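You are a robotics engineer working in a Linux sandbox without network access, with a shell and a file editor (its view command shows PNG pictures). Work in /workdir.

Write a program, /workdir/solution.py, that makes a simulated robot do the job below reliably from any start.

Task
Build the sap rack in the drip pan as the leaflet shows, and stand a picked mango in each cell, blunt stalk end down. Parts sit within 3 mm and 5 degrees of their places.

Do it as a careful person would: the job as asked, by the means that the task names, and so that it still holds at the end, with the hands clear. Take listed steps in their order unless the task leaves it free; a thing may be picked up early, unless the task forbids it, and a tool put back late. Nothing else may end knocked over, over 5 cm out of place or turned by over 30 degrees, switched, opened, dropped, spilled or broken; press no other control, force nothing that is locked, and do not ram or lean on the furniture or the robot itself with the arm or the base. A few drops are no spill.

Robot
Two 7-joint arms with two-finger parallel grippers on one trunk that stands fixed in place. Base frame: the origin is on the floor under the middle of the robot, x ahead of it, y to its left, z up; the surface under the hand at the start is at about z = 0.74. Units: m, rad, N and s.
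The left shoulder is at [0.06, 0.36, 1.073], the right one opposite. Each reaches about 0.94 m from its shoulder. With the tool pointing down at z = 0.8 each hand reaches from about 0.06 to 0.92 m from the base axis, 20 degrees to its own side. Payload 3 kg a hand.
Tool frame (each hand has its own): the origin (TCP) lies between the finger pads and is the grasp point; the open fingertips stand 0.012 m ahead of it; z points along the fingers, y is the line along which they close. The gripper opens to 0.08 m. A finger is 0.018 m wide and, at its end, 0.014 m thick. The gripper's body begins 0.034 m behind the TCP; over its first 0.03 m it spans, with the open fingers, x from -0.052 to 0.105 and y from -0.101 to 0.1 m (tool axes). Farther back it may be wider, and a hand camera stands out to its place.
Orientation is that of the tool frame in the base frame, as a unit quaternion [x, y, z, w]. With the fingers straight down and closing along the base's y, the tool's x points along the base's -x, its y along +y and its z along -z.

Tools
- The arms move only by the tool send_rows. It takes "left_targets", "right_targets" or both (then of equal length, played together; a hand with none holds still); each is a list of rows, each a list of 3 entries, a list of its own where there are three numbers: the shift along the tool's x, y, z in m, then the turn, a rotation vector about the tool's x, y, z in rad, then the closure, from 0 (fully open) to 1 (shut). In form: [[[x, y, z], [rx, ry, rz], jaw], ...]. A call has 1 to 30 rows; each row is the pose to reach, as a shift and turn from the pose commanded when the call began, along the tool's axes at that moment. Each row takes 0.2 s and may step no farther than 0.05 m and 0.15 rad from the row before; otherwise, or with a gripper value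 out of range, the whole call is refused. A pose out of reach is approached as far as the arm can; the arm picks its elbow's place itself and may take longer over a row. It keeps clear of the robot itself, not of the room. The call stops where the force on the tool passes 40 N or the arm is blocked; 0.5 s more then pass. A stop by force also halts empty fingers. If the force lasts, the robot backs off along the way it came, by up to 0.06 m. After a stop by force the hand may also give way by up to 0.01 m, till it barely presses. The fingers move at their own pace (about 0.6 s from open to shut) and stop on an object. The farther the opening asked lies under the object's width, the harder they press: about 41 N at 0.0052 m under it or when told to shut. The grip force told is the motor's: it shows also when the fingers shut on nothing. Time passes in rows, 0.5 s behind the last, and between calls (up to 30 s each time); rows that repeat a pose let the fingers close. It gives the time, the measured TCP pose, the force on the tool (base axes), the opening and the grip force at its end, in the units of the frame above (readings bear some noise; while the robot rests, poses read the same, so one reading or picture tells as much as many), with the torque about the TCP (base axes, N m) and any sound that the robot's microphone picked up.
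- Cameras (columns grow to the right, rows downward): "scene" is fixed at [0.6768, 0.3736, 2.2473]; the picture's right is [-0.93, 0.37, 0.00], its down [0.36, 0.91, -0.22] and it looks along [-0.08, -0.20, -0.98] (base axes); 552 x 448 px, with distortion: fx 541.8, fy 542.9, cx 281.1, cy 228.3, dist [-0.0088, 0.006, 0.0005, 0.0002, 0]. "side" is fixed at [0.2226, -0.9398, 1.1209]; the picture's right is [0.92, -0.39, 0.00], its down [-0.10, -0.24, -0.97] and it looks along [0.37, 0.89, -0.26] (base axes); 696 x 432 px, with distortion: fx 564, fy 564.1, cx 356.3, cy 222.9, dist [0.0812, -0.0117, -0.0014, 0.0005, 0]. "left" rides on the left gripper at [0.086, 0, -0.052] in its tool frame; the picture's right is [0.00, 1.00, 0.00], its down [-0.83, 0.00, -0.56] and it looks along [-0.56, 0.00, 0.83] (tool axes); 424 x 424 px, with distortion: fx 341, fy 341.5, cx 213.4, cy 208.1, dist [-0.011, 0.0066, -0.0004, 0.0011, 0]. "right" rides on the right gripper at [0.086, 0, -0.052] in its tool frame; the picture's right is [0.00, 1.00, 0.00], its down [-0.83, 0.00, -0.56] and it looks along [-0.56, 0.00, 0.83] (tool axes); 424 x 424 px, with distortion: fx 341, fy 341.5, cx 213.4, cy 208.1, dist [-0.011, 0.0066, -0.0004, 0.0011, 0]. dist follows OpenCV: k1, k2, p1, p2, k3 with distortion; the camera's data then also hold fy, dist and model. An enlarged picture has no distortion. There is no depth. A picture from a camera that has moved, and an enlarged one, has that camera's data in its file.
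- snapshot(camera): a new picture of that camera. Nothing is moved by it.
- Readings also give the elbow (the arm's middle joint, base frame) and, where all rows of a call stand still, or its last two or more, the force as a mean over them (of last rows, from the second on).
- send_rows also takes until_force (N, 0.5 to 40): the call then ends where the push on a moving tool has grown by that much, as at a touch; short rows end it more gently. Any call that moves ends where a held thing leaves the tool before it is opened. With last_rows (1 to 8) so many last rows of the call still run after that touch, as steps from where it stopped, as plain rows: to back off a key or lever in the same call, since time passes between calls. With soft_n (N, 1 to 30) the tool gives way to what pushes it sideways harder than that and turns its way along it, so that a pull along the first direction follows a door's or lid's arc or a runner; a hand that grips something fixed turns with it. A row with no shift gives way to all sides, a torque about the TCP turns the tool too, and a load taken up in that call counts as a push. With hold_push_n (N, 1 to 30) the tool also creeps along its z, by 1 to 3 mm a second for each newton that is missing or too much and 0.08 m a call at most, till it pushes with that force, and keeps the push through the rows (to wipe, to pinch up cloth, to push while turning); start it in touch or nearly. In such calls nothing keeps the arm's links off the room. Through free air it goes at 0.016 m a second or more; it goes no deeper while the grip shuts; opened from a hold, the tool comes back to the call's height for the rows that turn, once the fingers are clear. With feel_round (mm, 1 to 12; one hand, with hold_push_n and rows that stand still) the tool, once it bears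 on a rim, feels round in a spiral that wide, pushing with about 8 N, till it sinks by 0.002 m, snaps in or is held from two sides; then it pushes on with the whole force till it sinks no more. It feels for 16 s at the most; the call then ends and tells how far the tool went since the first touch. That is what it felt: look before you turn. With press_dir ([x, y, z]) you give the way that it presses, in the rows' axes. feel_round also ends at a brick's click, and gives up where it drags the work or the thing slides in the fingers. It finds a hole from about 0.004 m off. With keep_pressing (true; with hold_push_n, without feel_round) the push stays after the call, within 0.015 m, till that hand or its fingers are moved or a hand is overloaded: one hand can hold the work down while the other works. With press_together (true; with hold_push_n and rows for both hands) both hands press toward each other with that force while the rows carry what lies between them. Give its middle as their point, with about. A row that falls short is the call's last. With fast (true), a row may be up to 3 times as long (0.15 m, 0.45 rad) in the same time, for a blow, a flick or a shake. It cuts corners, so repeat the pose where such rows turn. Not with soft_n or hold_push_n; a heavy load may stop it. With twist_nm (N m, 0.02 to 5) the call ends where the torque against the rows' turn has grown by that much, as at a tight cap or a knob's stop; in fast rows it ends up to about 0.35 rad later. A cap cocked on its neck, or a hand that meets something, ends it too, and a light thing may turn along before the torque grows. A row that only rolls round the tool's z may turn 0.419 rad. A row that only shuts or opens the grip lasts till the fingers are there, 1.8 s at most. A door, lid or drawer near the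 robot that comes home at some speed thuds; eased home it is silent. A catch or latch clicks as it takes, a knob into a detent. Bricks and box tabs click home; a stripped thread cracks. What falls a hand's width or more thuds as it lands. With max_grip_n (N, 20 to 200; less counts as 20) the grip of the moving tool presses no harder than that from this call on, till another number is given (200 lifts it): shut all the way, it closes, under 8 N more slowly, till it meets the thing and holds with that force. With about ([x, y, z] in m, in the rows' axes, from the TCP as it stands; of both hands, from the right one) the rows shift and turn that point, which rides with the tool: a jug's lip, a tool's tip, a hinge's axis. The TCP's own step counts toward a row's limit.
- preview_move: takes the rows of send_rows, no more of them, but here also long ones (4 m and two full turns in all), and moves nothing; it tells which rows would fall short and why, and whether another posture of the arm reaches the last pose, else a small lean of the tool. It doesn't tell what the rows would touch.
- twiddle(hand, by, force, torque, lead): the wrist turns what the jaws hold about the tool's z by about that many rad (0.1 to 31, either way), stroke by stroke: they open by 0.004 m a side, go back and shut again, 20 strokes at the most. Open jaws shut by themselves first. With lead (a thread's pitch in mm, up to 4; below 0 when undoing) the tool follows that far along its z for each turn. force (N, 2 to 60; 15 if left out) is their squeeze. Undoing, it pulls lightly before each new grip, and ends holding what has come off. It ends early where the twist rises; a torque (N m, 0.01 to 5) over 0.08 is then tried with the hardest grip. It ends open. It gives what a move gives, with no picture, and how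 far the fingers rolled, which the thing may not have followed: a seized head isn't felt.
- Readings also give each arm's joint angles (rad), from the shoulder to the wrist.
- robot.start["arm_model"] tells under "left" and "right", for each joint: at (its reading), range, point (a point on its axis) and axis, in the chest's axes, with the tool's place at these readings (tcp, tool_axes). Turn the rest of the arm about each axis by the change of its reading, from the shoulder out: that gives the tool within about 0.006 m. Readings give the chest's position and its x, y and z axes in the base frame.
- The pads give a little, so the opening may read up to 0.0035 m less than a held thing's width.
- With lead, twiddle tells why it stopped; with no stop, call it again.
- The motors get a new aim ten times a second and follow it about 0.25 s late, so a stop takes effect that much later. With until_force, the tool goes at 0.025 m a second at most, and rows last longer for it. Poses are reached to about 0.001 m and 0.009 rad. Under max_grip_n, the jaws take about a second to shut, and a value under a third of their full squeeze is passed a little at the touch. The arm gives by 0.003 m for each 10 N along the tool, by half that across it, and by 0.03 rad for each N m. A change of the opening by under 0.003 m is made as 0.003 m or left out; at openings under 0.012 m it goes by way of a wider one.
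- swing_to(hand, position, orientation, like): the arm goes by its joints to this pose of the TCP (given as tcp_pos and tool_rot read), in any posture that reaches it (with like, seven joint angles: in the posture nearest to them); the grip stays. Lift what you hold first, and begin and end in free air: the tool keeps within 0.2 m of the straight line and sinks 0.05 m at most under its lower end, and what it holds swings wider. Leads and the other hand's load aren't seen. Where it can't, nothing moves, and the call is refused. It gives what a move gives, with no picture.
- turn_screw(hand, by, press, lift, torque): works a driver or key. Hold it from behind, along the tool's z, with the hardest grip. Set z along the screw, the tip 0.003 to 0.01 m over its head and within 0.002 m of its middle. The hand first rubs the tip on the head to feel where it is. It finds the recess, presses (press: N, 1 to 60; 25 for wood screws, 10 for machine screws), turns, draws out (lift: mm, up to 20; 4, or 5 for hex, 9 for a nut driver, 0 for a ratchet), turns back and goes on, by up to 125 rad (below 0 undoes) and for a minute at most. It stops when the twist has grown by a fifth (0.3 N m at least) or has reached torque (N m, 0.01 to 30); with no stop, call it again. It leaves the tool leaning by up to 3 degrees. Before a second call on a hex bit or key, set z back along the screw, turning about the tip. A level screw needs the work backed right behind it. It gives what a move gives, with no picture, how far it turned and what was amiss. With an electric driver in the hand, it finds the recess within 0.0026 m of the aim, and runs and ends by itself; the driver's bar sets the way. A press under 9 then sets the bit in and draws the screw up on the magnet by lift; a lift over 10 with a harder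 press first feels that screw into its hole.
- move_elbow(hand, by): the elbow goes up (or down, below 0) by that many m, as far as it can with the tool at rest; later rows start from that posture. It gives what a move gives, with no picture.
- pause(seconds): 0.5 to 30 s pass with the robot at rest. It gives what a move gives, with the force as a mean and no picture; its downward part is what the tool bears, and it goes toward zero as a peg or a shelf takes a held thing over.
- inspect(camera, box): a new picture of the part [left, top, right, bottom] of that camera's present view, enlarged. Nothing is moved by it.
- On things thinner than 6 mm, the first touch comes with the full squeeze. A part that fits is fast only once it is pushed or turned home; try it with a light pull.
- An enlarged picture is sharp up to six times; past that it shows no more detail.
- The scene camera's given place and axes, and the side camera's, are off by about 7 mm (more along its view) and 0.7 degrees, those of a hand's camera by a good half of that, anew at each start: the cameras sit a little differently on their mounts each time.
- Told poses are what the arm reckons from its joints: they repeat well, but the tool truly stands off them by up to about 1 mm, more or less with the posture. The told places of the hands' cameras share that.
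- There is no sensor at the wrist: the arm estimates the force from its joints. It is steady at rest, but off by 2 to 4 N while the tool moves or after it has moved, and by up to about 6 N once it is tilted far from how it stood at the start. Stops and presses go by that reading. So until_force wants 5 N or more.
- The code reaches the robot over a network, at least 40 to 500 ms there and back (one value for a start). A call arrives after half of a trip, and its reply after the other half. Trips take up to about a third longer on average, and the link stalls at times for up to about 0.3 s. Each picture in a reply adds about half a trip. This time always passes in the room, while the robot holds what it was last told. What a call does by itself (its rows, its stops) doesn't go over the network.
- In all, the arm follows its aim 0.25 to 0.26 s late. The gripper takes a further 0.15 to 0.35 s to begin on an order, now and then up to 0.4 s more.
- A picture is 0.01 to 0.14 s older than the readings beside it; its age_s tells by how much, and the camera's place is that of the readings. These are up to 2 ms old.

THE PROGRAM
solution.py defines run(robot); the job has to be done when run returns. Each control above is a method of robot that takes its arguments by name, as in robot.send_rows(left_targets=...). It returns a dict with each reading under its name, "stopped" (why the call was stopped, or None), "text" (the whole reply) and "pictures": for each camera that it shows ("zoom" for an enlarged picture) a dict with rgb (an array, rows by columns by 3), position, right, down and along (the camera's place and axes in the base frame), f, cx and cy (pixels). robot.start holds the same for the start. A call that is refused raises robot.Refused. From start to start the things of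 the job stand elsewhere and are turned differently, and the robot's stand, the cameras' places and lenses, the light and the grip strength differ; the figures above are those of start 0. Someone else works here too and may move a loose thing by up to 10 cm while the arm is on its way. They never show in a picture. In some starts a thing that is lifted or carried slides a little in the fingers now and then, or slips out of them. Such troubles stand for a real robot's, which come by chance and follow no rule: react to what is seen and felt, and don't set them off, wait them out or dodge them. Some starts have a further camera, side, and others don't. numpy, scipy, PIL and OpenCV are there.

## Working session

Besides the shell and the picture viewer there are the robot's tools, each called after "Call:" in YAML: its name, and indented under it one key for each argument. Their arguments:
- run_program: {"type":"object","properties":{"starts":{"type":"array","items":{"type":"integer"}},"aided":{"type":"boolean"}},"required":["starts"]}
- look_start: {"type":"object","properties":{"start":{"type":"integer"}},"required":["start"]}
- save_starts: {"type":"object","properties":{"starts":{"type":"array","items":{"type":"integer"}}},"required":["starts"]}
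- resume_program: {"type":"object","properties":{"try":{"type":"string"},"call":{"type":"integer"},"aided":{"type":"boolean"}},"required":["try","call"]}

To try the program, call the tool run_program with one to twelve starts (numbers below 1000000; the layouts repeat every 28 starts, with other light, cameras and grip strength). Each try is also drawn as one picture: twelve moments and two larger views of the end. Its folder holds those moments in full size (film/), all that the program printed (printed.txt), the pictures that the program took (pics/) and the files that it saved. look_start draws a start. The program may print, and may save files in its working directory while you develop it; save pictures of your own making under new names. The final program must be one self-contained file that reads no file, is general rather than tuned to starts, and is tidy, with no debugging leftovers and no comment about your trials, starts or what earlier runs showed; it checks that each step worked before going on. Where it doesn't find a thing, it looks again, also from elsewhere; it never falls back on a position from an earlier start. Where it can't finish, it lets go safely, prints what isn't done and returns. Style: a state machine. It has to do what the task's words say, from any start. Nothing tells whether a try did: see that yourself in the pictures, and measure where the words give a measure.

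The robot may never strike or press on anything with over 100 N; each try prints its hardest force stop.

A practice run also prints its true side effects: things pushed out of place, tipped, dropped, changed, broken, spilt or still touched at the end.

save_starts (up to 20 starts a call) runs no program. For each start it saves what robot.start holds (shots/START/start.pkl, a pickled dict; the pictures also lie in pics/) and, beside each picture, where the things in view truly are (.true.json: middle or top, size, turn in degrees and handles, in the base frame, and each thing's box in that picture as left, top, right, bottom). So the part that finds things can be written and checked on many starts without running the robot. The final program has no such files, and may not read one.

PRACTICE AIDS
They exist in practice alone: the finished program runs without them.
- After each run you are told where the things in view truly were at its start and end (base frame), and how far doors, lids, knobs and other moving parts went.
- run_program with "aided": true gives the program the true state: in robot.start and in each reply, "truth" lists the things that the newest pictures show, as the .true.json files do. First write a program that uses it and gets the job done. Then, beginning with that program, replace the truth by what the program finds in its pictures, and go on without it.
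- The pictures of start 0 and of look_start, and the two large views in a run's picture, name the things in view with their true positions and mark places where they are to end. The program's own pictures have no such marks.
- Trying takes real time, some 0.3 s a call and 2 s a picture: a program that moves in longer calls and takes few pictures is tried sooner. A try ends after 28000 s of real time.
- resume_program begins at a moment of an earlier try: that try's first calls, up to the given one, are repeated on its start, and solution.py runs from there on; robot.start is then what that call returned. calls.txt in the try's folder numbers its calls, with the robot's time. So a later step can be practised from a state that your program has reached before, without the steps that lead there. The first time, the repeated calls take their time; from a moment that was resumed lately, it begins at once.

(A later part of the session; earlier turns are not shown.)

```bash
cd /workdir && cat src/f_job.py
```

```text
# ---------------------------------------------------------------- the job

SURE = 0.45
IN_STORE = leeway(2, 0.5, 0.3, 1.5, 0.3, 0.5)
IN_RACK = leeway(2, 2, 3, 2, 2, 2)
LYING = leeway(10, 10, 1, 10, 3, 8)
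STANDING = leeway(5, 5, 5, 10, 10, 10)
IN_HAND = {MANGO: leeway(3, 1, 2, 3, 3, 3), ROD: leeway(0.01, 0.15, 2, 0.01, 2, 0.2)}
FLAT_IN_HAND = leeway(2, 0.15, 2, 0.3, 2, 0.2)
TOUCH = 8


class State(Enum):
    SURVEY = auto()
    CALIBRATE = auto()
    CHOOSE = auto()
    APPROACH = auto()
    GRASP = auto()
    CARRY = auto()
    INSERT = auto()
    RELEASE = auto()
    CHECK = auto()
    RECOVER = auto()
    FINISH = auto()
    DONE = auto()


class Job:
    """The state machine. Each state is the method of its name and gives the next state."""
    PATIENCE = 12

    def __init__(self, robot):
        link = Link(robot)
        self.arms = [Arm(link, "right"), Arm(link, "left")]
        self.room = Room(self.arms)
        self.plan = None
        self.views = []
        self.doubtful = []
        self.calibrated = False
        self.setbacks = 0

    def run(self):
        state = State.SURVEY
        while state is not State.DONE:
            try:
                state = getattr(self, state.name.lower())()
            except Setback as setback:
                print(f"{state.name.lower()}: {setback}")
                state = State.DONE if state is State.FINISH else State.RECOVER

    @property
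    def pan(self):
        return self.room.pan

    def take_turn(self, arm):
        """Get the other arm out of this one's way."""
        for other in self.arms:
            if other is not arm:
                self.room.park(other)

    # ------------------------------------------------------------ finding things

    def survey(self):
        """Look the table over from above and find everything on it."""
        self.views = []
        for arm in self.arms[::-1]:
            self.take_turn(arm)
            views = []
            for x, y in ((0.45, 0.36), (0.72, 0.36), (0.72, 0.1), (0.45, 0.1)):
                tool = arm.aim(turn(y=12 * DEG) @ POINT_DOWN, np.array([x, arm.side * y, TABLE]), 0.56)
                if self.room.visit(arm, [tool]):
                    views.append(arm.look())
            if not self.calibrated:
                arm.cast = colour_cast([view.picture for view in views])
                for view in views:
                    view.classify()
                fit({}, views, [], ROUGH, calibrate=True)
            self.views += views
        table = TableMap(self.views)
        for kind in (PAN, STAND, REST, LEAFLET):
            self.find_fixture(kind, table)
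        self.find_mangoes(table)
        self.doubtful = [body for kind in LEAFLET_ORDER for body in self.room.loose(kind)]
        return State.CHOOSE if self.calibrated else State.CALIBRATE

    def lock_on(self, body, freedom):
        """Fit a thing that is roughly placed to the survey's best views of it."""
        def off_centre(view):
            return np.linalg.norm(view.project(body.corners)[0] - view.centre + (0, 40), axis=1).max()

        views = sorted(self.views, key=off_centre)[:2]
        search_nearby(body, views, self.room.bodies, 15 * MM, 6 * DEG, 3 * MM)
        return fit({body: freedom}, views, self.room.bodies)[body]

    def find_fixture(self, kind, table):
        if not self.room.all(kind):
            body = Body(kind, np.eye(4))
            body.riders = [Body(part, frame, body) for part, frame in STORES.get(kind, ())]
        else:
            body = self.room.all(kind)[0]
        yaws = np.arange(*{PAN: (0, 180), LEAFLET: (-120, -60)}.get(kind, (0, 360)), 3) * DEG
        results = []
        for x, y, yaw in table.find(*FOOTPRINTS[kind], 3, yaws, apart=0.02):
            body.frame = level(x, y, TABLE, yaw)
            results.append((self.lock_on(body, ON_TABLE), body.frame))
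        share, body.frame = max(results, key=lambda result: result[0], default=(0, body.frame))
        if share < 0.3:
            raise Setback(f"the {kind.name} was not found")
        if body not in self.room.bodies:
            self.room.bodies += [body] + body.riders

    def find_mangoes(self, table):
        self.room.bodies = [body for body in self.room.bodies if body.kind is not MANGO or body.base]
        for x, y, yaw in table.find(*FOOTPRINTS[MANGO], 8, np.arange(0, 180, 10) * DEG, apart=0.045):
            if len(self.room.all(MANGO)) == len(MANGO.seats):
                break
            body, results = Body(MANGO, np.eye(4)), []
            for end, flipped in product((0, np.pi), (False, True)):
                body.frame = lying_mango(x, y, yaw + end, flipped)
                results.append((self.lock_on(body, leeway(10, 10, 1, 3, 2, 8)), body.frame))
            share, body.frame = max(results, key=lambda result: result[0])
            if share > 0.4:
                self.room.bodies.append(body)

    def calibrate(self):
        """Find how each camera sits on its hand, from all round the parts that wait near it."""
        stores = self.room.all(STAND) + self.room.all(REST)
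        for arm in self.arms:
            self.take_turn(arm)
            store = max(stores, key=lambda body: arm.side * body.pose[1, 3])
            views = []
            for roll in (-70, 0, 70):
                tools = [arm.aim(turn(z=(roll + extra) * DEG) @ turn(y=12 * DEG) @ POINT_DOWN,
                                 store.pose[:3, 3] + 0.04 * UP, 0.3) for extra in (0, -0.4 * roll)]
                if any(self.room.visit(arm, [tool]) for tool in tools):
                    views.append(arm.look())
            search_nearby(store, views, self.room.bodies, 8 * MM, 2 * DEG, 2 * MM)
            fit({store: ON_TABLE}, views, self.room.bodies, calibrate=True)
            views += [view for view in self.views if view.arm is arm]
            shares = fit({store: ON_TABLE, self.pan: ON_TABLE}, views, self.room.bodies, calibrate=True)
            if shares[store] < SURE:
                raise Setback(f"the {arm.name} camera could not be calibrated")
        self.calibrated = True
        return State.CHOOSE

    def confirm(self, free, views):
        """Fit things to new pictures; all of them have to be about where they were thought to be."""
        before = {body: body.frame for body in free}
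        shares = fit(free, views, self.room.bodies)
        worst = min(free, key=shares.get)
        if shares[worst] < SURE:
            for body, frame in before.items():
                body.frame = frame
            raise Setback(f"the {worst.kind.name} is not where it was")

    # ------------------------------------------------------------ planning

    def choose(self):
        """Plan the next step of the leaflet; but first move aside what the rack would wall in."""
        room = self.room
        kinds = [kind for kind in LEAFLET_ORDER if room.free_seats(kind)]
        if not kinds:
            return State.FINISH
        if not room.loose(kinds[0]):
            raise Setback(f"a {kinds[0].name} is missing")
        self.doubtful = [body for body in self.doubtful if body.kind in kinds[1:]
                         and room.cost_to_seat(body, room.free_seats(body.kind)) > AWKWARD]
        detours = (room.detour(body, room.free_seats(body.kind)) for body in self.doubtful
                   if not any(arm.riders for arm in self.arms))
        self.plan = next(filter(None, detours), None) or room.next_move(kinds[0])
        if not self.plan:
            raise Setback(f"there is no way to bring a {kinds[0].name} to the rack")
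        self.doubtful = [body for body in self.doubtful if body is not self.plan.body]
        return State.CARRY if self.plan.over_thing is None else State.APPROACH

    # ------------------------------------------------------------ taking a thing

    def approach(self):
        """Come down over the thing, measuring it on the way."""
        arm, body = self.plan.arm, self.plan.body
        self.take_turn(arm)
        arm.set_opening(open_width(body.kind))
        self.room.travel(arm, self.plan.over_thing)
        for height in (HOVER, 0.05):
            arm.glide(shift(z=height) @ body.pose @ self.plan.grip)
            view = arm.look((body.base or body).corners)
            if body.base is None:
                self.confirm({body: LYING}, [view])
            else:
                self.confirm({body.base: ON_TABLE}, [view])
                fit({body: IN_STORE}, [view], self.room.bodies, FINE)
        return State.GRASP

    def grasp(self):
        arm, body = self.plan.arm, self.plan.body
        tool = body.pose @ self.plan.grip
        arm.settle(shift(z=0.04) @ tool)
        arm.glide(tool, 5 * MM, until_force=TOUCH)
        arm.settle(tool)
        arm.set_opening(0, max_grip_n=body.kind.squeeze)
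        if not arm.holds(body.kind):
            raise Setback(f"the fingers missed the {body.kind.name}")
        body.rebase(arm)
        body.frame = inverse(self.plan.grip)
        arm.glide(shift(z=0.025) @ tool, 5 * MM, until_force=2 * TOUCH)
        arm.glide(shift(z=HOVER) @ tool)
        return State.CARRY

    # ------------------------------------------------------------ placing it

    def tool_at_goal(self, height=0.0):
        return shift(z=height) @ self.plan.goal.pose @ inverse(self.plan.body.frame)

    def measure_load(self, view):
        """Find how the thing lies in the fingers."""
        arm, body = self.plan.arm, self.plan.body
        if not arm.holds(body.kind):
            raise Setback(f"the {body.kind.name} has slipped out of the fingers")
        load = Body(GRIPPED_MANGO if body.kind is MANGO else body.kind, body.frame, arm)
        if fit({load: IN_HAND.get(body.kind, FLAT_IN_HAND)}, [view], [])[load] < SURE:
            print("unsure in hand")
        body.frame = load.frame

    def line_up(self, height):
        """Go to a height over the goal and measure the thing in the hand and what is to take it."""
        arm, body, goal = self.plan.arm, self.plan.body, self.plan.goal
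        arm.glide(self.tool_at_goal(height))
        view = arm.look()
        self.measure_load(view)
        if body.kind is not MANGO:
            self.confirm({goal.base: ON_TABLE}, [view])

    def carry(self):
        arm, body, goal = self.plan.arm, self.plan.body, self.plan.goal
        if body.kind is MANGO and goal.base:
            self.confirm({self.pan: ON_TABLE}, [self.room.overlook(arm, self.pan, 0.3)])
        self.room.travel(arm, self.plan.over_goal)
        self.line_up(HOVER)
        return State.INSERT

    def insert(self):
        """Lower the thing into its seat; where it lands on an edge, try again a little aside."""
        arm, body, goal = self.plan.arm, self.plan.body, self.plan.goal
        entry = body.kind.entry
        self.line_up(entry + 8 * MM)
        for aside in (0, 1, -1, 2, -2):
            step = shift(*goal.pose[:3, 0] * aside * MM * (body.kind is not MANGO))
            arm.settle(step @ self.tool_at_goal(entry + 4 * MM))
            arm.line(step @ self.tool_at_goal(-(3 if body.kind is MANGO else 0.7) * MM), 2.5 * MM, until_force=TOUCH)
            if body.pose[2, 3] - goal.pose[2, 3] < (6 if body.kind is MANGO else 2) * MM:
                return State.RELEASE
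            arm.glide(shift(z=0.01) @ arm.pose, 5 * MM)
        raise Setback(f"the {body.kind.name} does not go into its place")

    def release(self):
        arm, body, goal = self.plan.arm, self.plan.body, self.plan.goal
        body.rebase(goal.base)
        arm.set_opening(arm.opening + 0.01)
        arm.glide(shift(z=0.04) @ arm.pose, 5 * MM, until_force=TOUCH)
        arm.glide(shift(z=HOVER - 0.04) @ arm.pose)
        return State.CHECK

    def check(self):
        """See that the thing sits in its seat."""
        arm, body, goal = self.plan.arm, self.plan.body, self.plan.goal
        if goal.base is not self.pan:
            return State.CHOOSE
        views = [] if body.kind is MANGO else [arm.look()]
        views.append(self.room.overlook(arm, self.pan, 0.3))
        if body.kind is MANGO:
            place = body.pose
            frames = [shift(*place[:3, 3] - 0.035 * UP) @ turn(x * DEG, y * DEG) @ shift(z=0.035) @ pose(place[:3, :3])
                      for x, y in grid(span(21, 7), span(21, 7))]
            search(body, frames, grid(span(4 * MM, 2 * MM), span(4 * MM, 2 * MM), [0]), views, self.room.bodies, 2 * MM)
        fit({self.pan: ON_TABLE, body: STANDING if body.kind is MANGO else IN_RACK}, views, self.room.bodies)
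        body.seat = goal.seat
        if body.kind is not MANGO:
            body.frame = goal.frame
        return State.CHOOSE

    # ------------------------------------------------------------ trouble and the end

    def recover(self):
        return State.FINISH

    def finish(self):
        for arm in self.arms:
            self.room.park(arm)
        return State.DONE


def run(robot):
    Job(robot).run()
```

```bash
cd /workdir && cat src/c_vision.py
```

```text
# ---------------------------------------------------------------- seeing

WOOD_CHROMA = np.array([0.18, -0.21])


def chroma(rgb):
    logs = np.log(rgb + 8)
    return logs[..., ::2] - logs[..., 1:2]


def colour_cast(pictures):
    """How far a camera's colours are off, judged by the wood that fills most of its pictures."""
    values = np.concatenate([chroma(cv2.blur(p["rgb"].astype(np.float32), (3, 3))).reshape(-1, 2)
                             for p in pictures])
    warmth = values[:, 0] - values[:, 1]
    low, high = np.percentile(warmth, (45, 85))
    return np.median(values[(warmth > low) & (warmth < high)], axis=0) - WOOD_CHROMA


def lookup(image, pixels):
    """The image's values at an array of pixel places."""
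    places = pixels.reshape(len(pixels), -1, 2).astype(np.float32)
    values = cv2.remap(image, places, None, cv2.INTER_LINEAR, borderMode=cv2.BORDER_REPLICATE)
    return values.reshape(pixels.shape[:-1] + image.shape[2:])


class View:
    """A picture of a hand's camera, with a map of the likelihood of each colour."""

    def __init__(self, picture, arm):
        self.arm, self.tool, self.opening = arm, arm.pose, arm.opening
        self.picture = picture
        self.focal = picture["f"]
        self.centre = np.array([picture["cx"], picture["cy"]]) - 0.3
        self.rgb = cv2.GaussianBlur(picture["rgb"].astype(np.float32), (0, 0), 0.8)
        self.nudge = np.eye(4)
        self.classify()

    def classify(self):
        red, blue = np.moveaxis(chroma(self.rgb) - self.arm.cast, -1, 0)
        warm, green, light = (red - blue) / 2, -(red + blue) / 2, self.rgb.mean(axis=2)
        grey = ramp(warm, 0.15, 0.09) * ramp(warm, -0.2, -0.12) * ramp(green, 0.14, 0.08)
        maps = dict(orange=ramp(warm, 0.32, 0.44), green=ramp(green, 0.08, 0.17),
                    blue=ramp(warm, -0.1, -0.26) * ramp(green, 0.16, 0.08),
                    grey=grey, steel=grey, pale=grey * ramp(light, 50, 70), dark=grey * ramp(light, 80, 55))
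        self.maps = {name: values.astype(np.float32) for name, values in maps.items()}

    @property
    def camera(self):
        return self.tool @ self.nudge @ self.arm.mount

    def place_of(self, body):
        """The body's pose at the time of this picture."""
        return self.tool @ self.nudge @ body.frame if body.base is self.arm else body.pose

    def project(self, points):
        """Pixels and depths."""
        local = apply(inverse(self.camera), points)
        depth = np.maximum(local[..., 2], 1e-3)
        return local[..., :2] / depth[..., None] * self.focal + self.centre, depth

    def holds(self, pixels):
        return ((pixels > 3) & (pixels < np.array(self.rgb.shape[1::-1]) - 4)).all(axis=-1)

    def screens(self, bodies):
        """The (pose, blocks) of all that can hide something in this picture."""
        found = [(self.tool @ self.nudge, finger_shape(self.opening)[1].blocks)]
        for body in bodies:
            found += [(self.place_of(body) @ local, shape.blocks)
                      for shape, local in body.kind.pieces if len(shape.blocks)]
        return found

    def hidden(self, points, screens):
        covered = np.zeros(len(points), bool)
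        for frame, blocks in screens:
            back = inverse(frame)
            start = apply(back, points)
            way = unit(apply(back, self.camera[:3, 3]) - start) + 1e-9
            bounds = np.stack([blocks[..., 0].min(axis=0), blocks[..., 1].max(axis=0)], axis=-1)
            near = np.flatnonzero(rays_hit(start, way, bounds[None]) & ~covered)
            covered[near] = rays_hit(start[near], way[near], blocks)
        return covered

    def edges(self, shape, frame, screens):
        """Visible samples: points, pixels, outward normals, outline flags, weights, pixels per m."""
        points, along, outward, outline = shape.facing(apply(inverse(frame), self.camera[:3, 3]))
        world = apply(frame, points)
        pixels, depth = self.project(world)
        along, outward = (self.project(apply(frame, points + 1e-4 * way))[0] - pixels
                          for way in (along, unit(outward)))
        scale = self.focal / depth
        weight = np.minimum(np.linalg.norm(along, axis=1) / (1e-4 * scale), 1)
        normal = unit(along[:, ::-1] * (1, -1))
        normal[(normal * outward).sum(axis=1) < 0] *= -1
        keep = self.holds(pixels) & (depth > 0.02) & (weight > 0.15)
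        keep[keep] = ~self.hidden(world[keep], screens)
        return [a[keep] for a in (world, pixels, normal, outline, weight, scale)]

    def match(self, shape, frame, screens, reach):
        """Look across each visible sample, about `reach` far, for an edge of the shape's colour."""
        points, pixels, normal, outline, weight, scale = self.edges(shape, frame, screens)
        if not len(points):
            return None
        spread = np.maximum(reach * scale, 1.5)
        steps = span(min(1.5 * spread.max(), 60) + 3, 1.0)
        line = pixels[:, None] + steps[:, None] * normal[:, None]
        sideways = normal[:, None, ::-1] * (1, -1)
        profile = sum(lookup(self.rgb, line + k * sideways) for k in (-1.5, 0, 1.5)) / 3
        colour = lookup(self.maps[shape.colour], line)
        if shape.colour == "steel":     # it mirrors the table at its rim, and differs only in hue
            profile = np.dstack([profile, 80 * colour])
        slope = np.linalg.norm(np.gradient(profile, axis=1), axis=2)
        inside, outside = np.roll(colour, 2, axis=1), np.roll(colour, -2, axis=1)
        evidence = np.where(outline[:, None], inside * (1 - 0.5 * outside), 0.7 * inside * outside)
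        peak = (slope >= np.roll(slope, 1, 1)) & (slope > np.roll(slope, -1, 1)) & (slope > 2)
        peak[:, :2] = peak[:, -2:] = False
        merit = peak * slope / (slope + 10) * (0.1 + evidence)
        rows = np.arange(len(points))
        best = (merit * np.exp(-0.5 * (steps / spread[:, None]) ** 2)).argmax(axis=1)
        best = np.clip(best, 1, len(steps) - 2)
        before, at, after = (slope[rows, best + k] for k in (-1, 0, 1))
        fraction = 0.5 * (before - after) / np.minimum(before - 2 * at + after, -1e-6)
        miss = steps[best] + np.clip(fraction, -0.5, 0.5)
        tolerance = np.maximum(0.5 * reach * scale, 0.6)
        good = peak[rows, best] & (evidence[rows, best] > 0.25) & (abs(miss) < 2 * tolerance)
        camera = inverse(self.camera)
        local = apply(camera, points)
        pull = np.c_[normal, -(normal * local[:, :2]).sum(axis=1) / local[:, 2]] * scale[:, None]
        return Match(points, pull @ camera[:3, :3], miss,
                     merit[rows, best] * np.sqrt(weight) / (1 + (miss / tolerance) ** 2) ** 2,
                     weight * outline, good)


def rays_hit(start, way, blocks):
    enter = (blocks[None, :, :, 0] + 0.15 * MM - start[:, None]) / way[:, None]
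    leave = (blocks[None, :, :, 1] - 0.15 * MM - start[:, None]) / way[:, None]
    first, last = np.minimum(enter, leave).max(axis=2), np.maximum(enter, leave).min(axis=2)
    return (last > np.maximum(first, 2.2 * MM)).any(axis=1)


@dataclass
class Match:
    points: np.ndarray
    pull: np.ndarray        # pixels across the edge for each metre that a point moves
    miss: np.ndarray        # pixels from the sample to the edge found
    weight: np.ndarray
    outline: np.ndarray     # how much of the outline each sample stands for
    confirmed: np.ndarray   # whether it lies on an edge of the right colour

    def slopes(self, frame):
        """How the samples move across their edges with a small motion in this frame."""
        pull = self.pull @ frame[:3, :3]
        return np.c_[pull, np.cross(apply(inverse(frame), self.points), pull)]


def leeway(x, y, z, roll, pitch, yaw):
    """Standard deviations of a pose along its own axes, from millimetres and degrees."""
    return np.array([x * MM, y * MM, z * MM, roll * DEG, pitch * DEG, yaw * DEG])


ON_TABLE = leeway(10, 10, 0.4, 0.1, 0.1, 5)
ARM_ERROR = leeway(0.2, 0.2, 0.2, 0.04, 0.04, 0.06)
MOUNT_ERROR = leeway(4, 4, 8, 0.5, 0.5, 0.5)
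COARSE = (4, 3, 2, 1.2, 0.8, 0.6)
ROUGH = (15, 12, 9, 6) + COARSE
FINE = (1.5, 1, 0.7, 0.5)


def fit(free, views, scene, reaches=COARSE, calibrate=False):
    """Move the bodies in `free` (body: leeway) so that their edges lie on those in the views.

    With `calibrate`, the camera's mount is fitted too, with the fingers as a further target.
    Gives for each body the share of its visible outline that was confirmed, along its worst axis.
    """
    bodies, arm = list(free), views[0].arm
    stations = [next(i for i, other in enumerate(views) if gap(other.tool, view.tool)[0] < MM)
                for view in views]
    sigma = np.concatenate([*free.values(), *[ARM_ERROR] * len(views),
                            MOUNT_ERROR if calibrate else np.full(6, 1e-9)])
    state = np.zeros(len(sigma))
    start, mount = [body.frame for body in bodies], arm.mount
    scene = list(scene) + [b for body in bodies for b in [body] + body.riders if b not in scene]
    for reach in reaches:
        normal, gradient = np.diag(sigma ** -2), -state / sigma ** 2
        seen, confirmed = np.zeros((2, len(bodies), 3))

        def add(match, *terms):
            slopes = np.zeros((len(match.miss), len(state)))
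            for block, frame, sign in terms:
                slopes[:, 6 * block:6 * block + 6] = sign * match.slopes(frame)
            weighted = slopes.T * match.weight
            normal[:] += weighted @ slopes
            gradient[:] += weighted @ match.miss

        for view, station in zip(views, stations):
            screens, tool = view.screens(scene), view.tool @ view.nudge
            lens = (len(bodies) + len(views), view.camera, -1)
            for i, body in enumerate(bodies):
                place = view.place_of(body)
                terms = [(i, place, 1), lens]
                if body.base is not view.arm:
                    terms.append((len(bodies) + station, tool, -1))
                for shape, local in body.pieces(without=bodies):
                    match = view.match(shape, place @ local, screens, reach * MM)
                    if match:
                        add(match, *terms)
                        telling = match.outline[:, None] * unit(match.pull @ place[:3, :3]) ** 2
                        seen[i] += telling.sum(axis=0)
                        confirmed[i] += telling[match.confirmed].sum(axis=0)
            match = calibrate and view.match(finger_shape(view.opening)[0], tool, [], reach * MM / 3)
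            if match:
                match.weight *= 0.2
                add(match, lens)
        state += np.linalg.solve(normal, gradient)
        blocks = state.reshape(-1, 6)
        for body, frame, step in zip(bodies, start, blocks):
            body.frame = frame @ from_vector(step)
        for view, station in zip(views, stations):
            view.nudge = from_vector(blocks[len(bodies) + station])
        arm.mount = mount @ from_vector(blocks[-1])
    overall = confirmed.sum(axis=1) / np.maximum(seen.sum(axis=1), 15)
    return dict(zip(bodies, np.minimum(overall, ((confirmed + 3) / (seen + 3)).min(axis=1))))


def search(body, frames, shifts, views, scene, blur):
    """Put the body at the pose, out of `frames` moved by `shifts`, where its colours stand out most.

    Gives that contrast, from 0 to 1. The frames and shifts are in the base frame.
    """
    others = [other for other in scene if other is not body and other.base is not body]
    scores = np.zeros((len(frames), len(shifts)))
    counts = np.zeros(len(frames))
    for view in views:
        screens, softened = view.screens(others), {}
        for i, frame in enumerate(frames):
            own = [(frame @ local, shape.blocks) for shape, local in body.pieces() if len(shape.blocks)]
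            for shape, local in body.pieces():
                points, _, normal, outline, weight, scale = view.edges(shape, frame @ local, screens + own)
                chosen = np.flatnonzero(outline)
                if not len(chosen):
                    continue
                stride = len(chosen) // 50 + 1
                chosen = chosen[::stride]
                if shape.colour not in softened:
                    width = max(0.5 * blur * np.median(scale), 0.5)
                    softened[shape.colour] = cv2.GaussianBlur(view.maps[shape.colour], (0, 0), width)
                colour = softened[shape.colour]
                pixels = view.project(points[chosen] + shifts[:, None])[0]
                across = normal[chosen] * np.maximum(blur * scale[chosen], 1.5)[:, None]
                contrast = (lookup(colour, pixels - across) - lookup(colour, pixels + across))
                scores[i] += stride * (contrast * view.holds(pixels)) @ weight[chosen]
                counts[i] += stride * weight[chosen].sum()
    scores /= np.maximum(counts, 0.7 * counts.max() + 1)[:, None]
    i, j = np.unravel_index(scores.argmax(), scores.shape)
    body.pose = shift(*shifts[j]) @ frames[i]
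    return scores[i, j]


def search_nearby(body, views, scene, distance, angle, step):
    """Search for the body slid over the table and turned about the vertical."""
    place = body.pose
    radius = np.linalg.norm(body.corners[:, :2] - place[:2, 3], axis=1).max()
    frames = [spun(place, a) for a in span(angle, 1.5 * step / min(radius, 0.2))]
    shifts = grid(span(distance, step), span(distance, step), [0])
    return search(body, frames, shifts, views, scene, max(0.8 * step, 1.5 * MM))


class TableMap:
    """The views laid flat over the table, to find things by their footprints."""
    STEP = 3 * MM
    X, Y = np.arange(0.15, 1.15, STEP), np.arange(-0.7, 0.7, STEP)

    def __init__(self, views):
        self.views = views
        self.cells = np.stack(np.meshgrid(self.X, self.Y, [0.0]), axis=-1)[:, :, 0]

    def layer(self, colour, height):
        total, count = 0, 0
        for view in self.views:
            points = self.cells + (0, 0, TABLE + height)
            pixels, depth = view.project(points)
            inside = view.holds(pixels) & (depth > 0.05)
            inside[inside] = ~view.hidden(points[inside], view.screens([]))
            total, count = total + inside * lookup(view.maps[colour], pixels), count + inside
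        return (total / np.maximum(count, 1)).astype(np.float32)

    def find(self, footprint, height, count, yaws, apart=0.04):
        """The best places (x, y, yaw) for a footprint: rectangles (colour, weight, x0, x1, y0, y1)."""
        colours = {row[0] for row in footprint}
        layers = {colour: self.layer(colour, height) for colour in colours}
        reach = np.hypot(*np.abs([row[2:] for row in footprint]).reshape(-1, 2, 2).max(axis=(0, 2)))
        x, y = np.meshgrid(*[span(reach, self.STEP / MM)] * 2)
        scores = []
        for yaw in yaws:
            u, v = x * np.cos(yaw) + y * np.sin(yaw), y * np.cos(yaw) - x * np.sin(yaw)
            kernels = dict.fromkeys(colours, 0)
            for colour, weight, x0, x1, y0, y1 in footprint:
                inside = (u > x0) & (u < x1) & (v > y0) & (v < y1)
                kernels[colour] = kernels[colour] + weight * inside / inside.sum()
            scores.append(sum(cv2.filter2D(layers[colour], -1, kernel.astype(np.float32),
                                           borderType=cv2.BORDER_CONSTANT)
                              for colour, kernel in kernels.items()))
        best, which = np.max(scores, axis=0), np.argmax(scores, axis=0)
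        places = []
        while len(places) < count and best.max() > 0.15:
            cell = np.unravel_index(best.argmax(), best.shape)
            places.append((*self.cells[cell][:2], yaws[which[cell]]))
            best[np.linalg.norm(self.cells - self.cells[cell], axis=-1) < apart] = 0
        return places


def island(colour, half_x, half_y, y=0, margin=14, weight=1.0):
    """A footprint: a patch of a colour with none of it round about."""
    share = half_x * half_y / ((half_x + margin) * (half_y + margin))
    return [(colour, weight / (1 - share), -half_x, half_x, y - half_y, y + half_y),
            (colour, -weight / (1 - share), -half_x - margin, half_x + margin,
             y - half_y - margin, y + half_y + margin)]


FOOTPRINTS = {
    PAN: (island("grey", 165, 66) + [("dark", 0.25, x - 10, x + 10, -55, 55) for x in (-138, 138)]
          + [("dark", -0.5, -110, 110, -50, 50)], 12 * MM),
    STAND: ([row for y in (0, 42, 84) for row in island("orange", 52, 8, y, weight=1 / 3)]
            + [("pale", 0.3, -52, 52, -95, -35)], 30 * MM),
    REST: ([row for y in (21, 63) for row in island("blue", 152, 8, y, weight=0.5)]
           + [("grey", 0.2, -140, 140, y - 5, y + 5) for y in (-63, -21)], 26 * MM),
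    LEAFLET: ([("pale", 1, -205, 205, 0, 45), ("pale", -0.6, -210, 210, -35, 0),
               ("pale", -0.2, -260, -215, 0, 30), ("pale", -0.2, 215, 260, 0, 30)], 0.0),
    MANGO: (island("green", 50, 23, margin=10), 25 * MM),
}
```

```bash
cd /workdir && cat dev/debug.py; echo ------; cat dev/o1.txt | cut -c1-260; echo; cat dev/o2.txt | cut -c1-260; ls runs/010_start4 runs/010_start4/* | head -40
```

```text
# ================================================================ debug hooks (never in the final build)
import pickle as _pickle, time as _time, os as _os, traceback as _tb
np.set_printoptions(precision=2, suppress=True, linewidth=200)
_D = dict(n=0, log=[], txt=[], calls=0, t0=_time.time(), truth={})
def _say(*a):
    _D['txt'].append(f"[{_D['calls']}] " + ' '.join(str(x) for x in a))
def _v(T):
    v = to_vector(T); return np.r_[v[:3] / MM, v[3:] / DEG]
def _overlay(view, bodies, scene):
    im = np.ascontiguousarray(view.picture['rgb'][..., ::-1]).copy()
    scene = list(scene) + [b for body in bodies for b in [body] + body.riders if b not in scene]
    sc = view.screens(scene)
    for body in bodies:
        for shape, local in body.pieces(without=bodies):
            fr = view.place_of(body) @ local
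            e = view.edges(shape, fr, sc); m = view.match(shape, fr, sc, 0.6 * MM)
            if m is None: continue
            for p, o, g in zip(e[1], e[3], m.confirmed):
                im[int(round(p[1])), int(round(p[0]))] = ((0, 255, 0) if g else (0, 0, 255)) if o else (255, 255, 0)
    return im
_fit = fit
def fit(free, views, scene, reaches=COARSE, calibrate=False):
    before = {b: b.frame for b in free}
    r = _fit(free, views, scene, reaches, calibrate)
    _D['n'] += 1
    for b in (free if _D.get('draw', True) else ()):
        _say(f"fit{_D['n']} {b.kind.name} share {r[b]:.2f} moved", _v(inverse(before[b]) @ b.frame), 'at', b.pose[:3, 3] / MM, f"{heading(b.pose)/DEG:.1f}")
    if calibrate: _say('mount', views[0].arm.name, _v(inverse(Arm.MOUNT) @ views[0].arm.mount))
    if free and _D.get('draw', True):
        _os.makedirs('dbg', exist_ok=True)
        cv2.imwrite(f"dbg/{_D['n']:03d}.png", _overlay(views[0], list(free), scene))
    return r
_call = Link.call
def _logged(self, control, **k):
    _D['calls'] += 1
    try:
        r = _call(self, control, **k)
    except Setback as e:
        _D['calls'] -= 1; _say('REFUSED', control, e); raise
    _D['log'].append((control, k, r))
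    if r.get('stopped'): _say('stopped:', r['stopped'][:110])
    if 'sound' in r.get('text', '').lower() or 'heard' in r.get('text', '').lower(): _say('text:', r['text'][-200:])
    if control == 'send_rows':
        h = 'left' if 'left_targets' in k else 'right'
        if 'until_force' in k or k[h + '_targets'][-1][0] == [0, 0, 0]:
            _say(h, 'at', np.array(r[h + '_tcp_pos']) / MM, 'F', np.array(r[h + '_force']), 'w', r[h + '_gripper_width'], 'g', r[h + '_grip_force'])
    return r
Link.call = _logged
def _wrap(name):
    f = getattr(Job, name)
    def g(self):
        _say('==', name, f"cpu {_time.process_time():.0f}s real {_time.time()-_D['t0']:.0f}s")
        _D['job'] = self
        _D['draw'] = name != 'survey'
        try: r = f(self)
        except Setback as e: _say('SETBACK', e); raise
        finally: open('debug.txt', 'w').write('\n'.join(_D['txt']) + '\n')
        if name == 'choose' and self.plan and r is not State.FINISH:
            p = self.plan; _say('plan', p.arm.name, p.body.kind.name, 'seat', p.goal.seat, f'cost {p.cost:.1f}', 'lean', round(np.degrees(np.arcsin(p.grip[0, 2]))), 'x', round(p.grip[0, 3] / MM), 'camx', round(p.grip[0, 0], 1), 'az', round(np.degrees(np.arctan2(p.goal.frame[1, 1], p.goal.frame[0, 1]))), p.over_goal)
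        if name == 'check' and self.plan.goal.base:
            b = self.plan.body
            if b.kind is MANGO: _say('mango in pan', b.frame[:3, 3] / MM, 'axis', b.frame[:3, 0], f'lean {np.degrees(np.arccos(-b.frame[2, 0])):.0f}')
        if name in ('survey', 'calibrate'):
            for b in self.room.bodies:
                if b.base is None: _say('  ', b.kind.name, b.pose[:3, 3] / MM, f"{heading(b.pose)/DEG:.1f}", f"up {b.pose[2,2]:.1f}")
        return r
    setattr(Job, name, g)
for _s in State:
    if _s is not State.DONE: _wrap(_s.name.lower())
def run(robot):
    try: Job(robot).run()
    except Exception: _say(_tb.format_exc()); raise
    finally:
        if 'truth' in robot.start:
            _T = robot.snapshot(camera='scene')['truth']
            _p = [t for t in _T if t['name'] == 'drip pan']
            if _p:
                _P = inverse(level(*_p[0]['centre'][:2], TABLE, _p[0]['yaw'] * DEG))
                _say('TRUTH', '; '.join(f"{t['name'].split()[-1]} {np.round(apply(_P, t['centre']) / MM).astype(int)} y{(t['yaw'] - _p[0]['yaw'] + 180) % 360 - 180:.0f} t{t['tilt']} h{(t['foot_top_z'][1]-t['foot_top_z'][0])/MM:.0f}" for t in _T if t['name'].split()[-1] in ('plate', 'rod', 'rail', 'divider', 'mango')))
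        open('debug.txt', 'w').write('\n'.join(_D['txt']) + '\n')
        _pickle.dump((robot.start, _D['log']), open('log.pkl', 'wb'))
------
6 11s pla0r:0.5/0 pla1r:0.3/0 rod1l:0.3/0 rod0l:1.4/0 rai1l:0.5/0 rai0l:1.0/0 div0r:0.4/0 div1r:0.4/0 div2r:0.4/0 man0r:1.4/64 man1r:4.9/52 man2r:3.5/70 there is no way to bring a mango to the rack
8 24s pla0l:2.3/12 pla1r:0.4/0 rod1l:0.3/0 rod0l:1.4/0 rai1l:0.3/0 rai0l:0.3/0 div0l:0.7/0 div1r:0.6/0 div2r:0.5/0 man0r:2.0/70 man1r:1.7/42 man2r:3.8/52 there is no way to bring a mango to the rack
18 39s pla1r:0.7/0 pla0r:1.6/0 rod1l:0.3/0 rod0l:1.3/0 rai1l:0.2/0 rai0l:0.2/0 div2r:0.4/0 div1r:0.4/0 div0r:0.5/0 man3r:1.2/80 man2l:1.4/42 man1l:1.7/52 man0r:1.6/70
0 20s manNonel:2.9/44 pla1r:0.4/0 pla0r:0.3/0 rod0l:0.3/0 rod1l:1.3/0 rai0l:0.2/0 rai1l:0.3/0 div2l:0.6/0 div1l:0.8/0 div0r:0.3/0 man3l:1.7/42 man2r:1.8/64 man1r:2.5/64 man0r:1.9/80
1 12s pla0r:0.5/0 pla1r:0.2/0 divNoner:8.1/24 rod1l:0.4/0 rod0l:1.4/0 rai1l:0.5/0 rai0l:0.4/0 div0r:0.4/0 div1r:0.3/0 div2r:0.3/0 man0r:1.8/70 man1r:4.9/64 man2r:2.3/64 man3r:2.5/85
2 21s manNonel:0.7/11 pla1r:0.4/0 pla0r:0.5/0 rod0l:0.4/0 rod1l:1.4/0 rai0l:0.3/0 rai1l:0.3/0 div2l:0.4/0 div1l:0.5/0 div0r:0.5/0 man3l:2.4/80 man2l:2.4/64 man1r:3.6/70 man0r:2.7/85
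3 28s pla0l:0.7/0 pla1r:3.6/0 rod1l:0.4/0 rod0l:1.4/0 rai1l:0.3/0 rai0l:0.3/0 div0r:0.4/0 div1l:0.7/0 div2r:0.6/0 man0r:1.6/70 man1l:1.7/42 man2l:2.1/64 man3r:1.5/70
4 31s pla0r:0.8/0 pla1r:1.8/0 rod1r:1.0/0 rod0l:1.4/0 rai1l:0.3/0 rai0l:0.3/0 div0r:0.3/0 div1r:0.4/0 div2r:0.5/0 man0r:1.0/80 man1l:2.4/42 man2r:4.0/70 man3r:2.7/85
5 28s pla0l:0.5/0 pla1r:0.4/0 rod1l:0.4/0 rod0l:1.4/0 rai1l:0.3/0 rai0l:0.3/0 div0l:0.5/0 div1l:0.5/0 div2l:0.5/0 man0l:2.6/85 man1r:4.3/80 man2r:4.2/80 man3r:1.7/70
7 19s pla0r:0.5/0 pla1r:1.6/0 rod1r:1.0/0 rod0l:1.4/0 rai1l:0.3/0 rai0l:0.3/0 div0r:0.4/0 div1r:0.4/0 div2r:0.4/0 man0l:1.2/70 man1r:2.3/64 man2r:3.3/64 man3r:2.9/64

9 16s pla1r:0.5/0 pla0r:0.3/0 rod0l:0.3/0 rod1l:1.4/0 rai0l:0.4/0 rai1l:1.7/0 div2r:0.5/0 div1r:0.5/0 div0r:0.4/0 man3l:1.1/70 man2r:2.2/52 man1r:2.3/42 man0r:1.2/70
10 31s pla1r:0.2/0 pla0r:0.3/0 rod1l:0.3/0 rod0l:1.3/0 rai1l:0.3/0 rai0l:0.3/0 div2r:0.2/0 div1r:0.3/0 div0r:0.3/0 man3r:5.9/85 man2r:4.9/42 man1r:5.3/70 man0r:1.3/70
11 33s pla0r:0.4/0 pla1r:0.5/0 rod1l:0.4/0 rod0l:1.4/0 rai1l:0.4/0 rai0l:0.3/0 div0l:0.4/0 div1r:0.4/0 div2r:0.5/0 man0r:1.5/80 man1l:2.1/64 man2l:3.9/64 man3r:1.5/70
12 14s pla0r:0.6/0 pla1r:0.2/0 rod1l:0.3/0 rod0l:1.3/0 rai1l:0.3/0 rai0l:0.2/0 div0r:0.5/0 div1r:0.4/0 div2r:0.3/0 man0l:2.4/85 man1r:1.3/64 man2r:2.4/64 man3r:2.7/80
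13 22s manNoner:1.5/16 pla0r:0.9/0 pla1l:0.8/0 rod1l:1.4/0 rod0l:0.3/0 rai1l:0.4/0 rai0l:0.3/0 div0l:0.6/0 div1l:0.5/0 div2l:0.7/0 man0r:1.4/80 man1l:5.2/70 man2r:3.9/70 man3r:1.7/70
14 23s pla0r:0.4/0 pla1r:0.5/0 rod1l:0.6/0 rod0l:1.5/0 rai1l:0.3/0 rai0l:0.9/0 div0r:0.4/0 div1r:0.4/0 div2r:0.5/0 man0r:1.3/70 man1r:2.2/64 man2l:1.5/70 man3l:1.9/64
15 18s pla0r:0.3/0 pla1r:0.3/0 rod1l:0.3/0 rod0l:1.4/0 rai1l:0.4/0 rai0l:0.5/0 div0r:0.3/0 div1r:0.3/0 div2r:0.3/0 man0r:1.3/64 man1r:3.1/42 man2l:2.1/42 man3r:1.7/70
16 22s pla0r:0.5/0 pla1r:0.2/0 rod1l:0.3/0 rod0l:1.3/0 rai1l:0.3/0 rai0l:0.3/0 div0r:0.5/0 div1r:0.4/0 div2r:0.3/0 man0l:1.1/70 man1r:1.2/64 man2r:1.8/64 man3r:3.2/80
17 26s pla0l:0.5/0 pla1r:0.3/0 rod1l:0.4/0 rod0l:1.4/0 rai1l:0.4/0 rai0l:0.4/0 div0l:0.4/0 div1l:2.3/12 div2r:0.4/0 man0l:2.0/70 man1l:3.0/64 man2r:3.0/64 man3r:2.1/70
19 19s manNonel:1.1/16 pla0r:2.5/12 pla1r:0.3/0 rod1l:0.3/0 rod0l:1.4/0 rai1l:0.4/0 rai0l:0.5/0 div0r:2.1/12 div1r:0.5/0 div2r:0.4/0 man0l:1.3/80 man1r:1.8/42 man2r:1.3/64 man3r:3.5/85
runs/010_start4/calls.txt
runs/010_start4/debug.txt
runs/010_start4/film.png
runs/010_start4/log.pkl
runs/010_start4/printed.txt
runs/010_start4/solution.py

runs/010_start4:
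calls.txt
dbg
debug.txt
film
film.png
log.pkl
pics
printed.txt
solution.py

runs/010_start4/dbg:
031.png
032.png
033.png
034.png
035.png
036.png
037.png
038.png
039.png
040.png
041.png
042.png
043.png
044.png
045.png
046.png
047.png
048.png
049.png
050.png
051.png
```

```bash
cd /workdir && awk '/plan .* mango/{f=1} f' runs/010_start4/debug.txt | cut -c1-200 | head -120
```

```text
[314] plan right mango seat 0 cost 1.0 lean 10 x -22 camx 1.0 az -90 [ 0.05  0.61  0.22  1.7   0.84  1.89 -2.55]
[314] == approach cpu 42s real 205s
[315] right at [ 388.   -58.1 1012.3] F [ 1.6  1.1 -1. ] w 0.0657 g 0.1
[319] fit116 mango share 0.95 moved [-2.08 -0.11 -0.18 -0.17  0.36  0.37] at [ 682.27 -317.55  762.98] -15.7
[321] fit117 mango share 1.00 moved [ 0.22  0.14  0.51 -4.84 -1.21 -0.04] at [ 682.47 -317.45  763.51] -15.7
[321] == grasp cpu 42s real 209s
[325] right at [ 661.8 -310.9  760.4] F [0.8 1.1 0.7] w 0.0657 g 0.0
[329] right at [ 661.  -311.8  760.3] F [ 1.  -0.8  0.6] w 0.0469 g 17.2
[330] right at [ 661.9 -311.1  785.7] F [ 0.2  0.7 -0.9] w 0.0433 g 19.1
[331] == carry cpu 42s real 216s
[333] fit118 drip pan share 0.67 moved [-0.76  0.3   0.17 -0.01  0.09 -0.05] at [422.15 -14.35 739.85] 146.2
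[336] fit119 mango share 0.27 moved [ 0.31  0.29 -2.24 -0.65  1.55  2.19] at [505.83 -70.35 968.71] 93.6
[336] == insert cpu 42s real 220s
[338] fit120 mango share 0.30 moved [-0.37  0.39 -2.59  0.36  6.37  1.2 ] at [506.24 -70.21 915.5 ] 132.5
[342] right at [509.7 -72.  858.5] F [ 1.9  0.9 -0.9] w 0.042 g 17.2
[342] == release cpu 42s real 224s
[343] right at [509.7 -72.  858.4] F [ 1.9 -0.1  0.3] w 0.0519 g 0.2
[344] right at [509.2 -72.2 898.4] F [ 1.   1.2 -0.6] w 0.0519 g 0.0
[345] == check cpu 42s real 227s
[348] fit121 drip pan share 0.79 moved [ 0.36  0.79 -0.05 -0.04  0.05 -0.27] at [421.41 -14.8  739.8 ] 146.0
[348] fit121 mango share 0.62 moved [-1.16  2.41  1.86  1.23 -3.45  2.27] at [509.52 -71.73 837.41] 0.8
[348] mango in pan [-105.03   -2.61   97.44] axis [-0.06 -0.04 -1.  ] lean 4
[348] == choose cpu 43s real 228s
[348] plan left mango seat 1 cost 2.5 lean 38 x -22 camx 0.8 az 45 [ 0.53  0.01  0.2   2.4   1.63  0.55 -2.02]
[348] == approach cpu 46s real 232s
[350] left at [ 300.1  549.8 1140.1] F [0.2 0.2 1.2] w 0.0664 g 0.0
[354] fit122 mango share 1.00 moved [-0.66 -2.21  0.17  0.31  0.38 -0.48] at [699.61 -97.14 762.83] -81.6
[356] fit123 mango share 1.00 moved [ 0.11  0.29  0.38  1.42  0.37 -0.12] at [699.91 -97.16 763.22] -81.8
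[356] == grasp cpu 47s real 236s
[360] left at [696.6 -75.7 760.5] F [ 0.   0.5 -1.1] w 0.0664 g 0.0
[364] left at [696.7 -75.6 761.1] F [0.3 0.5 0.8] w 0.048 g 17.0
[365] left at [697.2 -75.5 785.7] F [ 1.   1.  -2.4] w 0.0456 g 17.9
[366] == carry cpu 47s real 240s
[371] fit124 drip pan share 0.77 moved [ 0.18  0.06 -0.16  0.03 -0.07  0.12] at [421.22 -14.75 739.64] 146.1
[375] fit125 mango share 0.59 moved [ 1.94  1.08 -5.16 -0.22  3.44  0.95] at [449.88 -39.37 966.48] -88.0
[375] == insert cpu 47s real 246s
[377] fit126 mango share 0.38 moved [-0.48  0.11 -0.45 -1.51  1.74  0.17] at [449.08 -34.43 915.25] -84.1
[379] stopped: stopped in row 30 (left hand): the force on the tool changed by as much as was asked; the commanded pose now l
[379] left at [449.2 -31.6 864.5] F [-1.1 -1.1 -1.3] w 0.0445 g 17.8
[379] == release cpu 47s real 250s
[380] left at [449.3 -31.6 864.5] F [-0.5 -0.7  0. ] w 0.0545 g 0.1
[381] left at [449.  -30.7 904.2] F [ 0.6 -0.8 -1.4] w 0.0545 g 0.0
[382] == check cpu 47s real 252s
[384] fit127 drip pan share 0.73 moved [ 0.42 -0.09  0.14  0.04 -0.01  0.11] at [420.93 -14.44 739.77] 146.2
[384] fit127 mango share 0.57 moved [  4.62   0.62   0.73  -0.17 -11.25  -2.68] at [450.59 -43.34 835.41] 88.8
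[384] mango in pan [-40.74   7.16  95.65] axis [ 0.23 -0.36 -0.9 ] lean 26
[384] == choose cpu 48s real 254s
[384] plan right mango seat 2 cost 1.7 lean 20 x -22 camx -0.9 az 0 [ 0.79  0.76  0.12  1.29 -0.13  2.32 -0.14]
[384] == approach cpu 49s real 255s
[386] right at [ 300.1 -549.8 1140.3] F [ 0.4  0.2 -1.2] w 0.0659 g 0.0
[389] fit128 mango share 1.00 moved [-1.47  0.12  0.31  0.23 -1.07  0.58] at [ 666.6  -435.6   763.28] 11.1
[391] fit129 mango share 0.97 moved [ 1.2   0.83  0.47 -2.39  1.    0.4 ] at [ 667.55 -434.58  763.91] 11.5
[391] == grasp cpu 49s real 258s
[395] right at [ 645.8 -438.9  762.4] F [-1.  -0.6 -0.4] w 0.0659 g 0.0
[399] right at [ 646.9 -438.3  760.7] F [-0.1  0.7  1.5] w 0.047 g 17.0
[400] right at [ 645.5 -439.4  786.9] F [ 0.3 -0.6 -1.8] w 0.0451 g 17.3
[401] == carry cpu 49s real 262s
[403] fit130 drip pan share 0.65 moved [-0.16  0.36 -0.09 -0.04  0.05 -0.21] at [420.86 -14.82 739.69] 146.0
[406] fit131 mango share 0.91 moved [ 3.83  1.42 -0.34  0.39 -0.57 -1.05] at [391.04   4.91 965.07] 6.3
[406] == insert cpu 50s real 266s
[408] fit132 mango share 0.81 moved [ 0.26  0.08 -0.16  0.18  0.12  0.04] at [390.83   3.26 913.94] -84.7
[412] right at [393.4   3.3 862.6] F [-0.9 -0.6 -1.9] w 0.0452 g 17.8
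[412] == release cpu 50s real 270s
[413] right at [393.4   3.4 862.6] F [-0.9 -0.5 -0.2] w 0.0552 g 0.1
[414] right at [393.2   3.3 902.8] F [-0.5 -0.4 -0.1] w 0.0552 g 0.1
[415] == check cpu 50s real 272s
[417] fit133 drip pan share 0.62 moved [-0.21 -0.58  0.31 -0.06  0.03 -0.03] at [421.36 -14.46 740.  ] 146.0
[417] fit133 mango share 0.81 moved [ 1.9  -0.9   0.23  0.09  1.24 -3.71] at [393.     5.7  834.94] -49.7
[417] mango in pan [34.64 -1.35 94.98] axis [-0.06  0.02 -1.  ] lean 4
[417] == choose cpu 50s real 274s
[417] plan right mango seat 3 cost 2.5 lean 5 x -28 camx -1.0 az 90 [ 1.23  0.35  0.19  2.14 -1.2   1.81 -0.71]
[417] == approach cpu 51s real 274s
[418] right at [ 414.3  -69.4 1011.7] F [0.8 0.9 0.3] w 0.0662 g 0.1
[421] fit134 mango share 0.98 moved [-2.11 -0.03  0.8  -2.62  0.    0.69] at [ 712.23 -219.6   763.81] -8.4
[423] fit135 mango share 0.79 moved [-0.12  0.19 -0.18 -2.08 -0.26 -0.02] at [ 712.15 -219.41  763.61] -8.4
[423] == grasp cpu 51s real 277s
[427] right at [ 684.2 -215.4  760.5] F [-0.8 -0.5  0.7] w 0.0662 g 0.1
[431] right at [ 685.2 -215.9  760.9] F [0.  0.5 0.4] w 0.0442 g 17.1
[432] right at [ 684.3 -215.7  785.6] F [ 0.3  0.1 -0.8] w 0.043 g 16.8
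[433] == carry cpu 51s real 280s
[435] fit136 drip pan share 0.66 moved [ 0.17  0.18 -0.24 -0.05 -0.08  0.14] at [421.12 -14.51 739.76] 146.1
[436] REFUSED swing_to swing_to was refused: it found no way there; nothing moved
[436] SETBACK swing_to was refused: it found no way there; nothing moved
[436] == recover cpu 52s real 283s
[436] == finish cpu 52s real 283s
[437] TRUTH plate [-137    1   52] y-90 t0 h95; plate [138   1  52] y-90 t0 h95; divider [-68   1  82] y-90 t1 h37; divider [69  1 82] y-90 t0 h37; divider [ 0  1 82] y-90 t0 h37; rod [ 2 19 44] y-180
```

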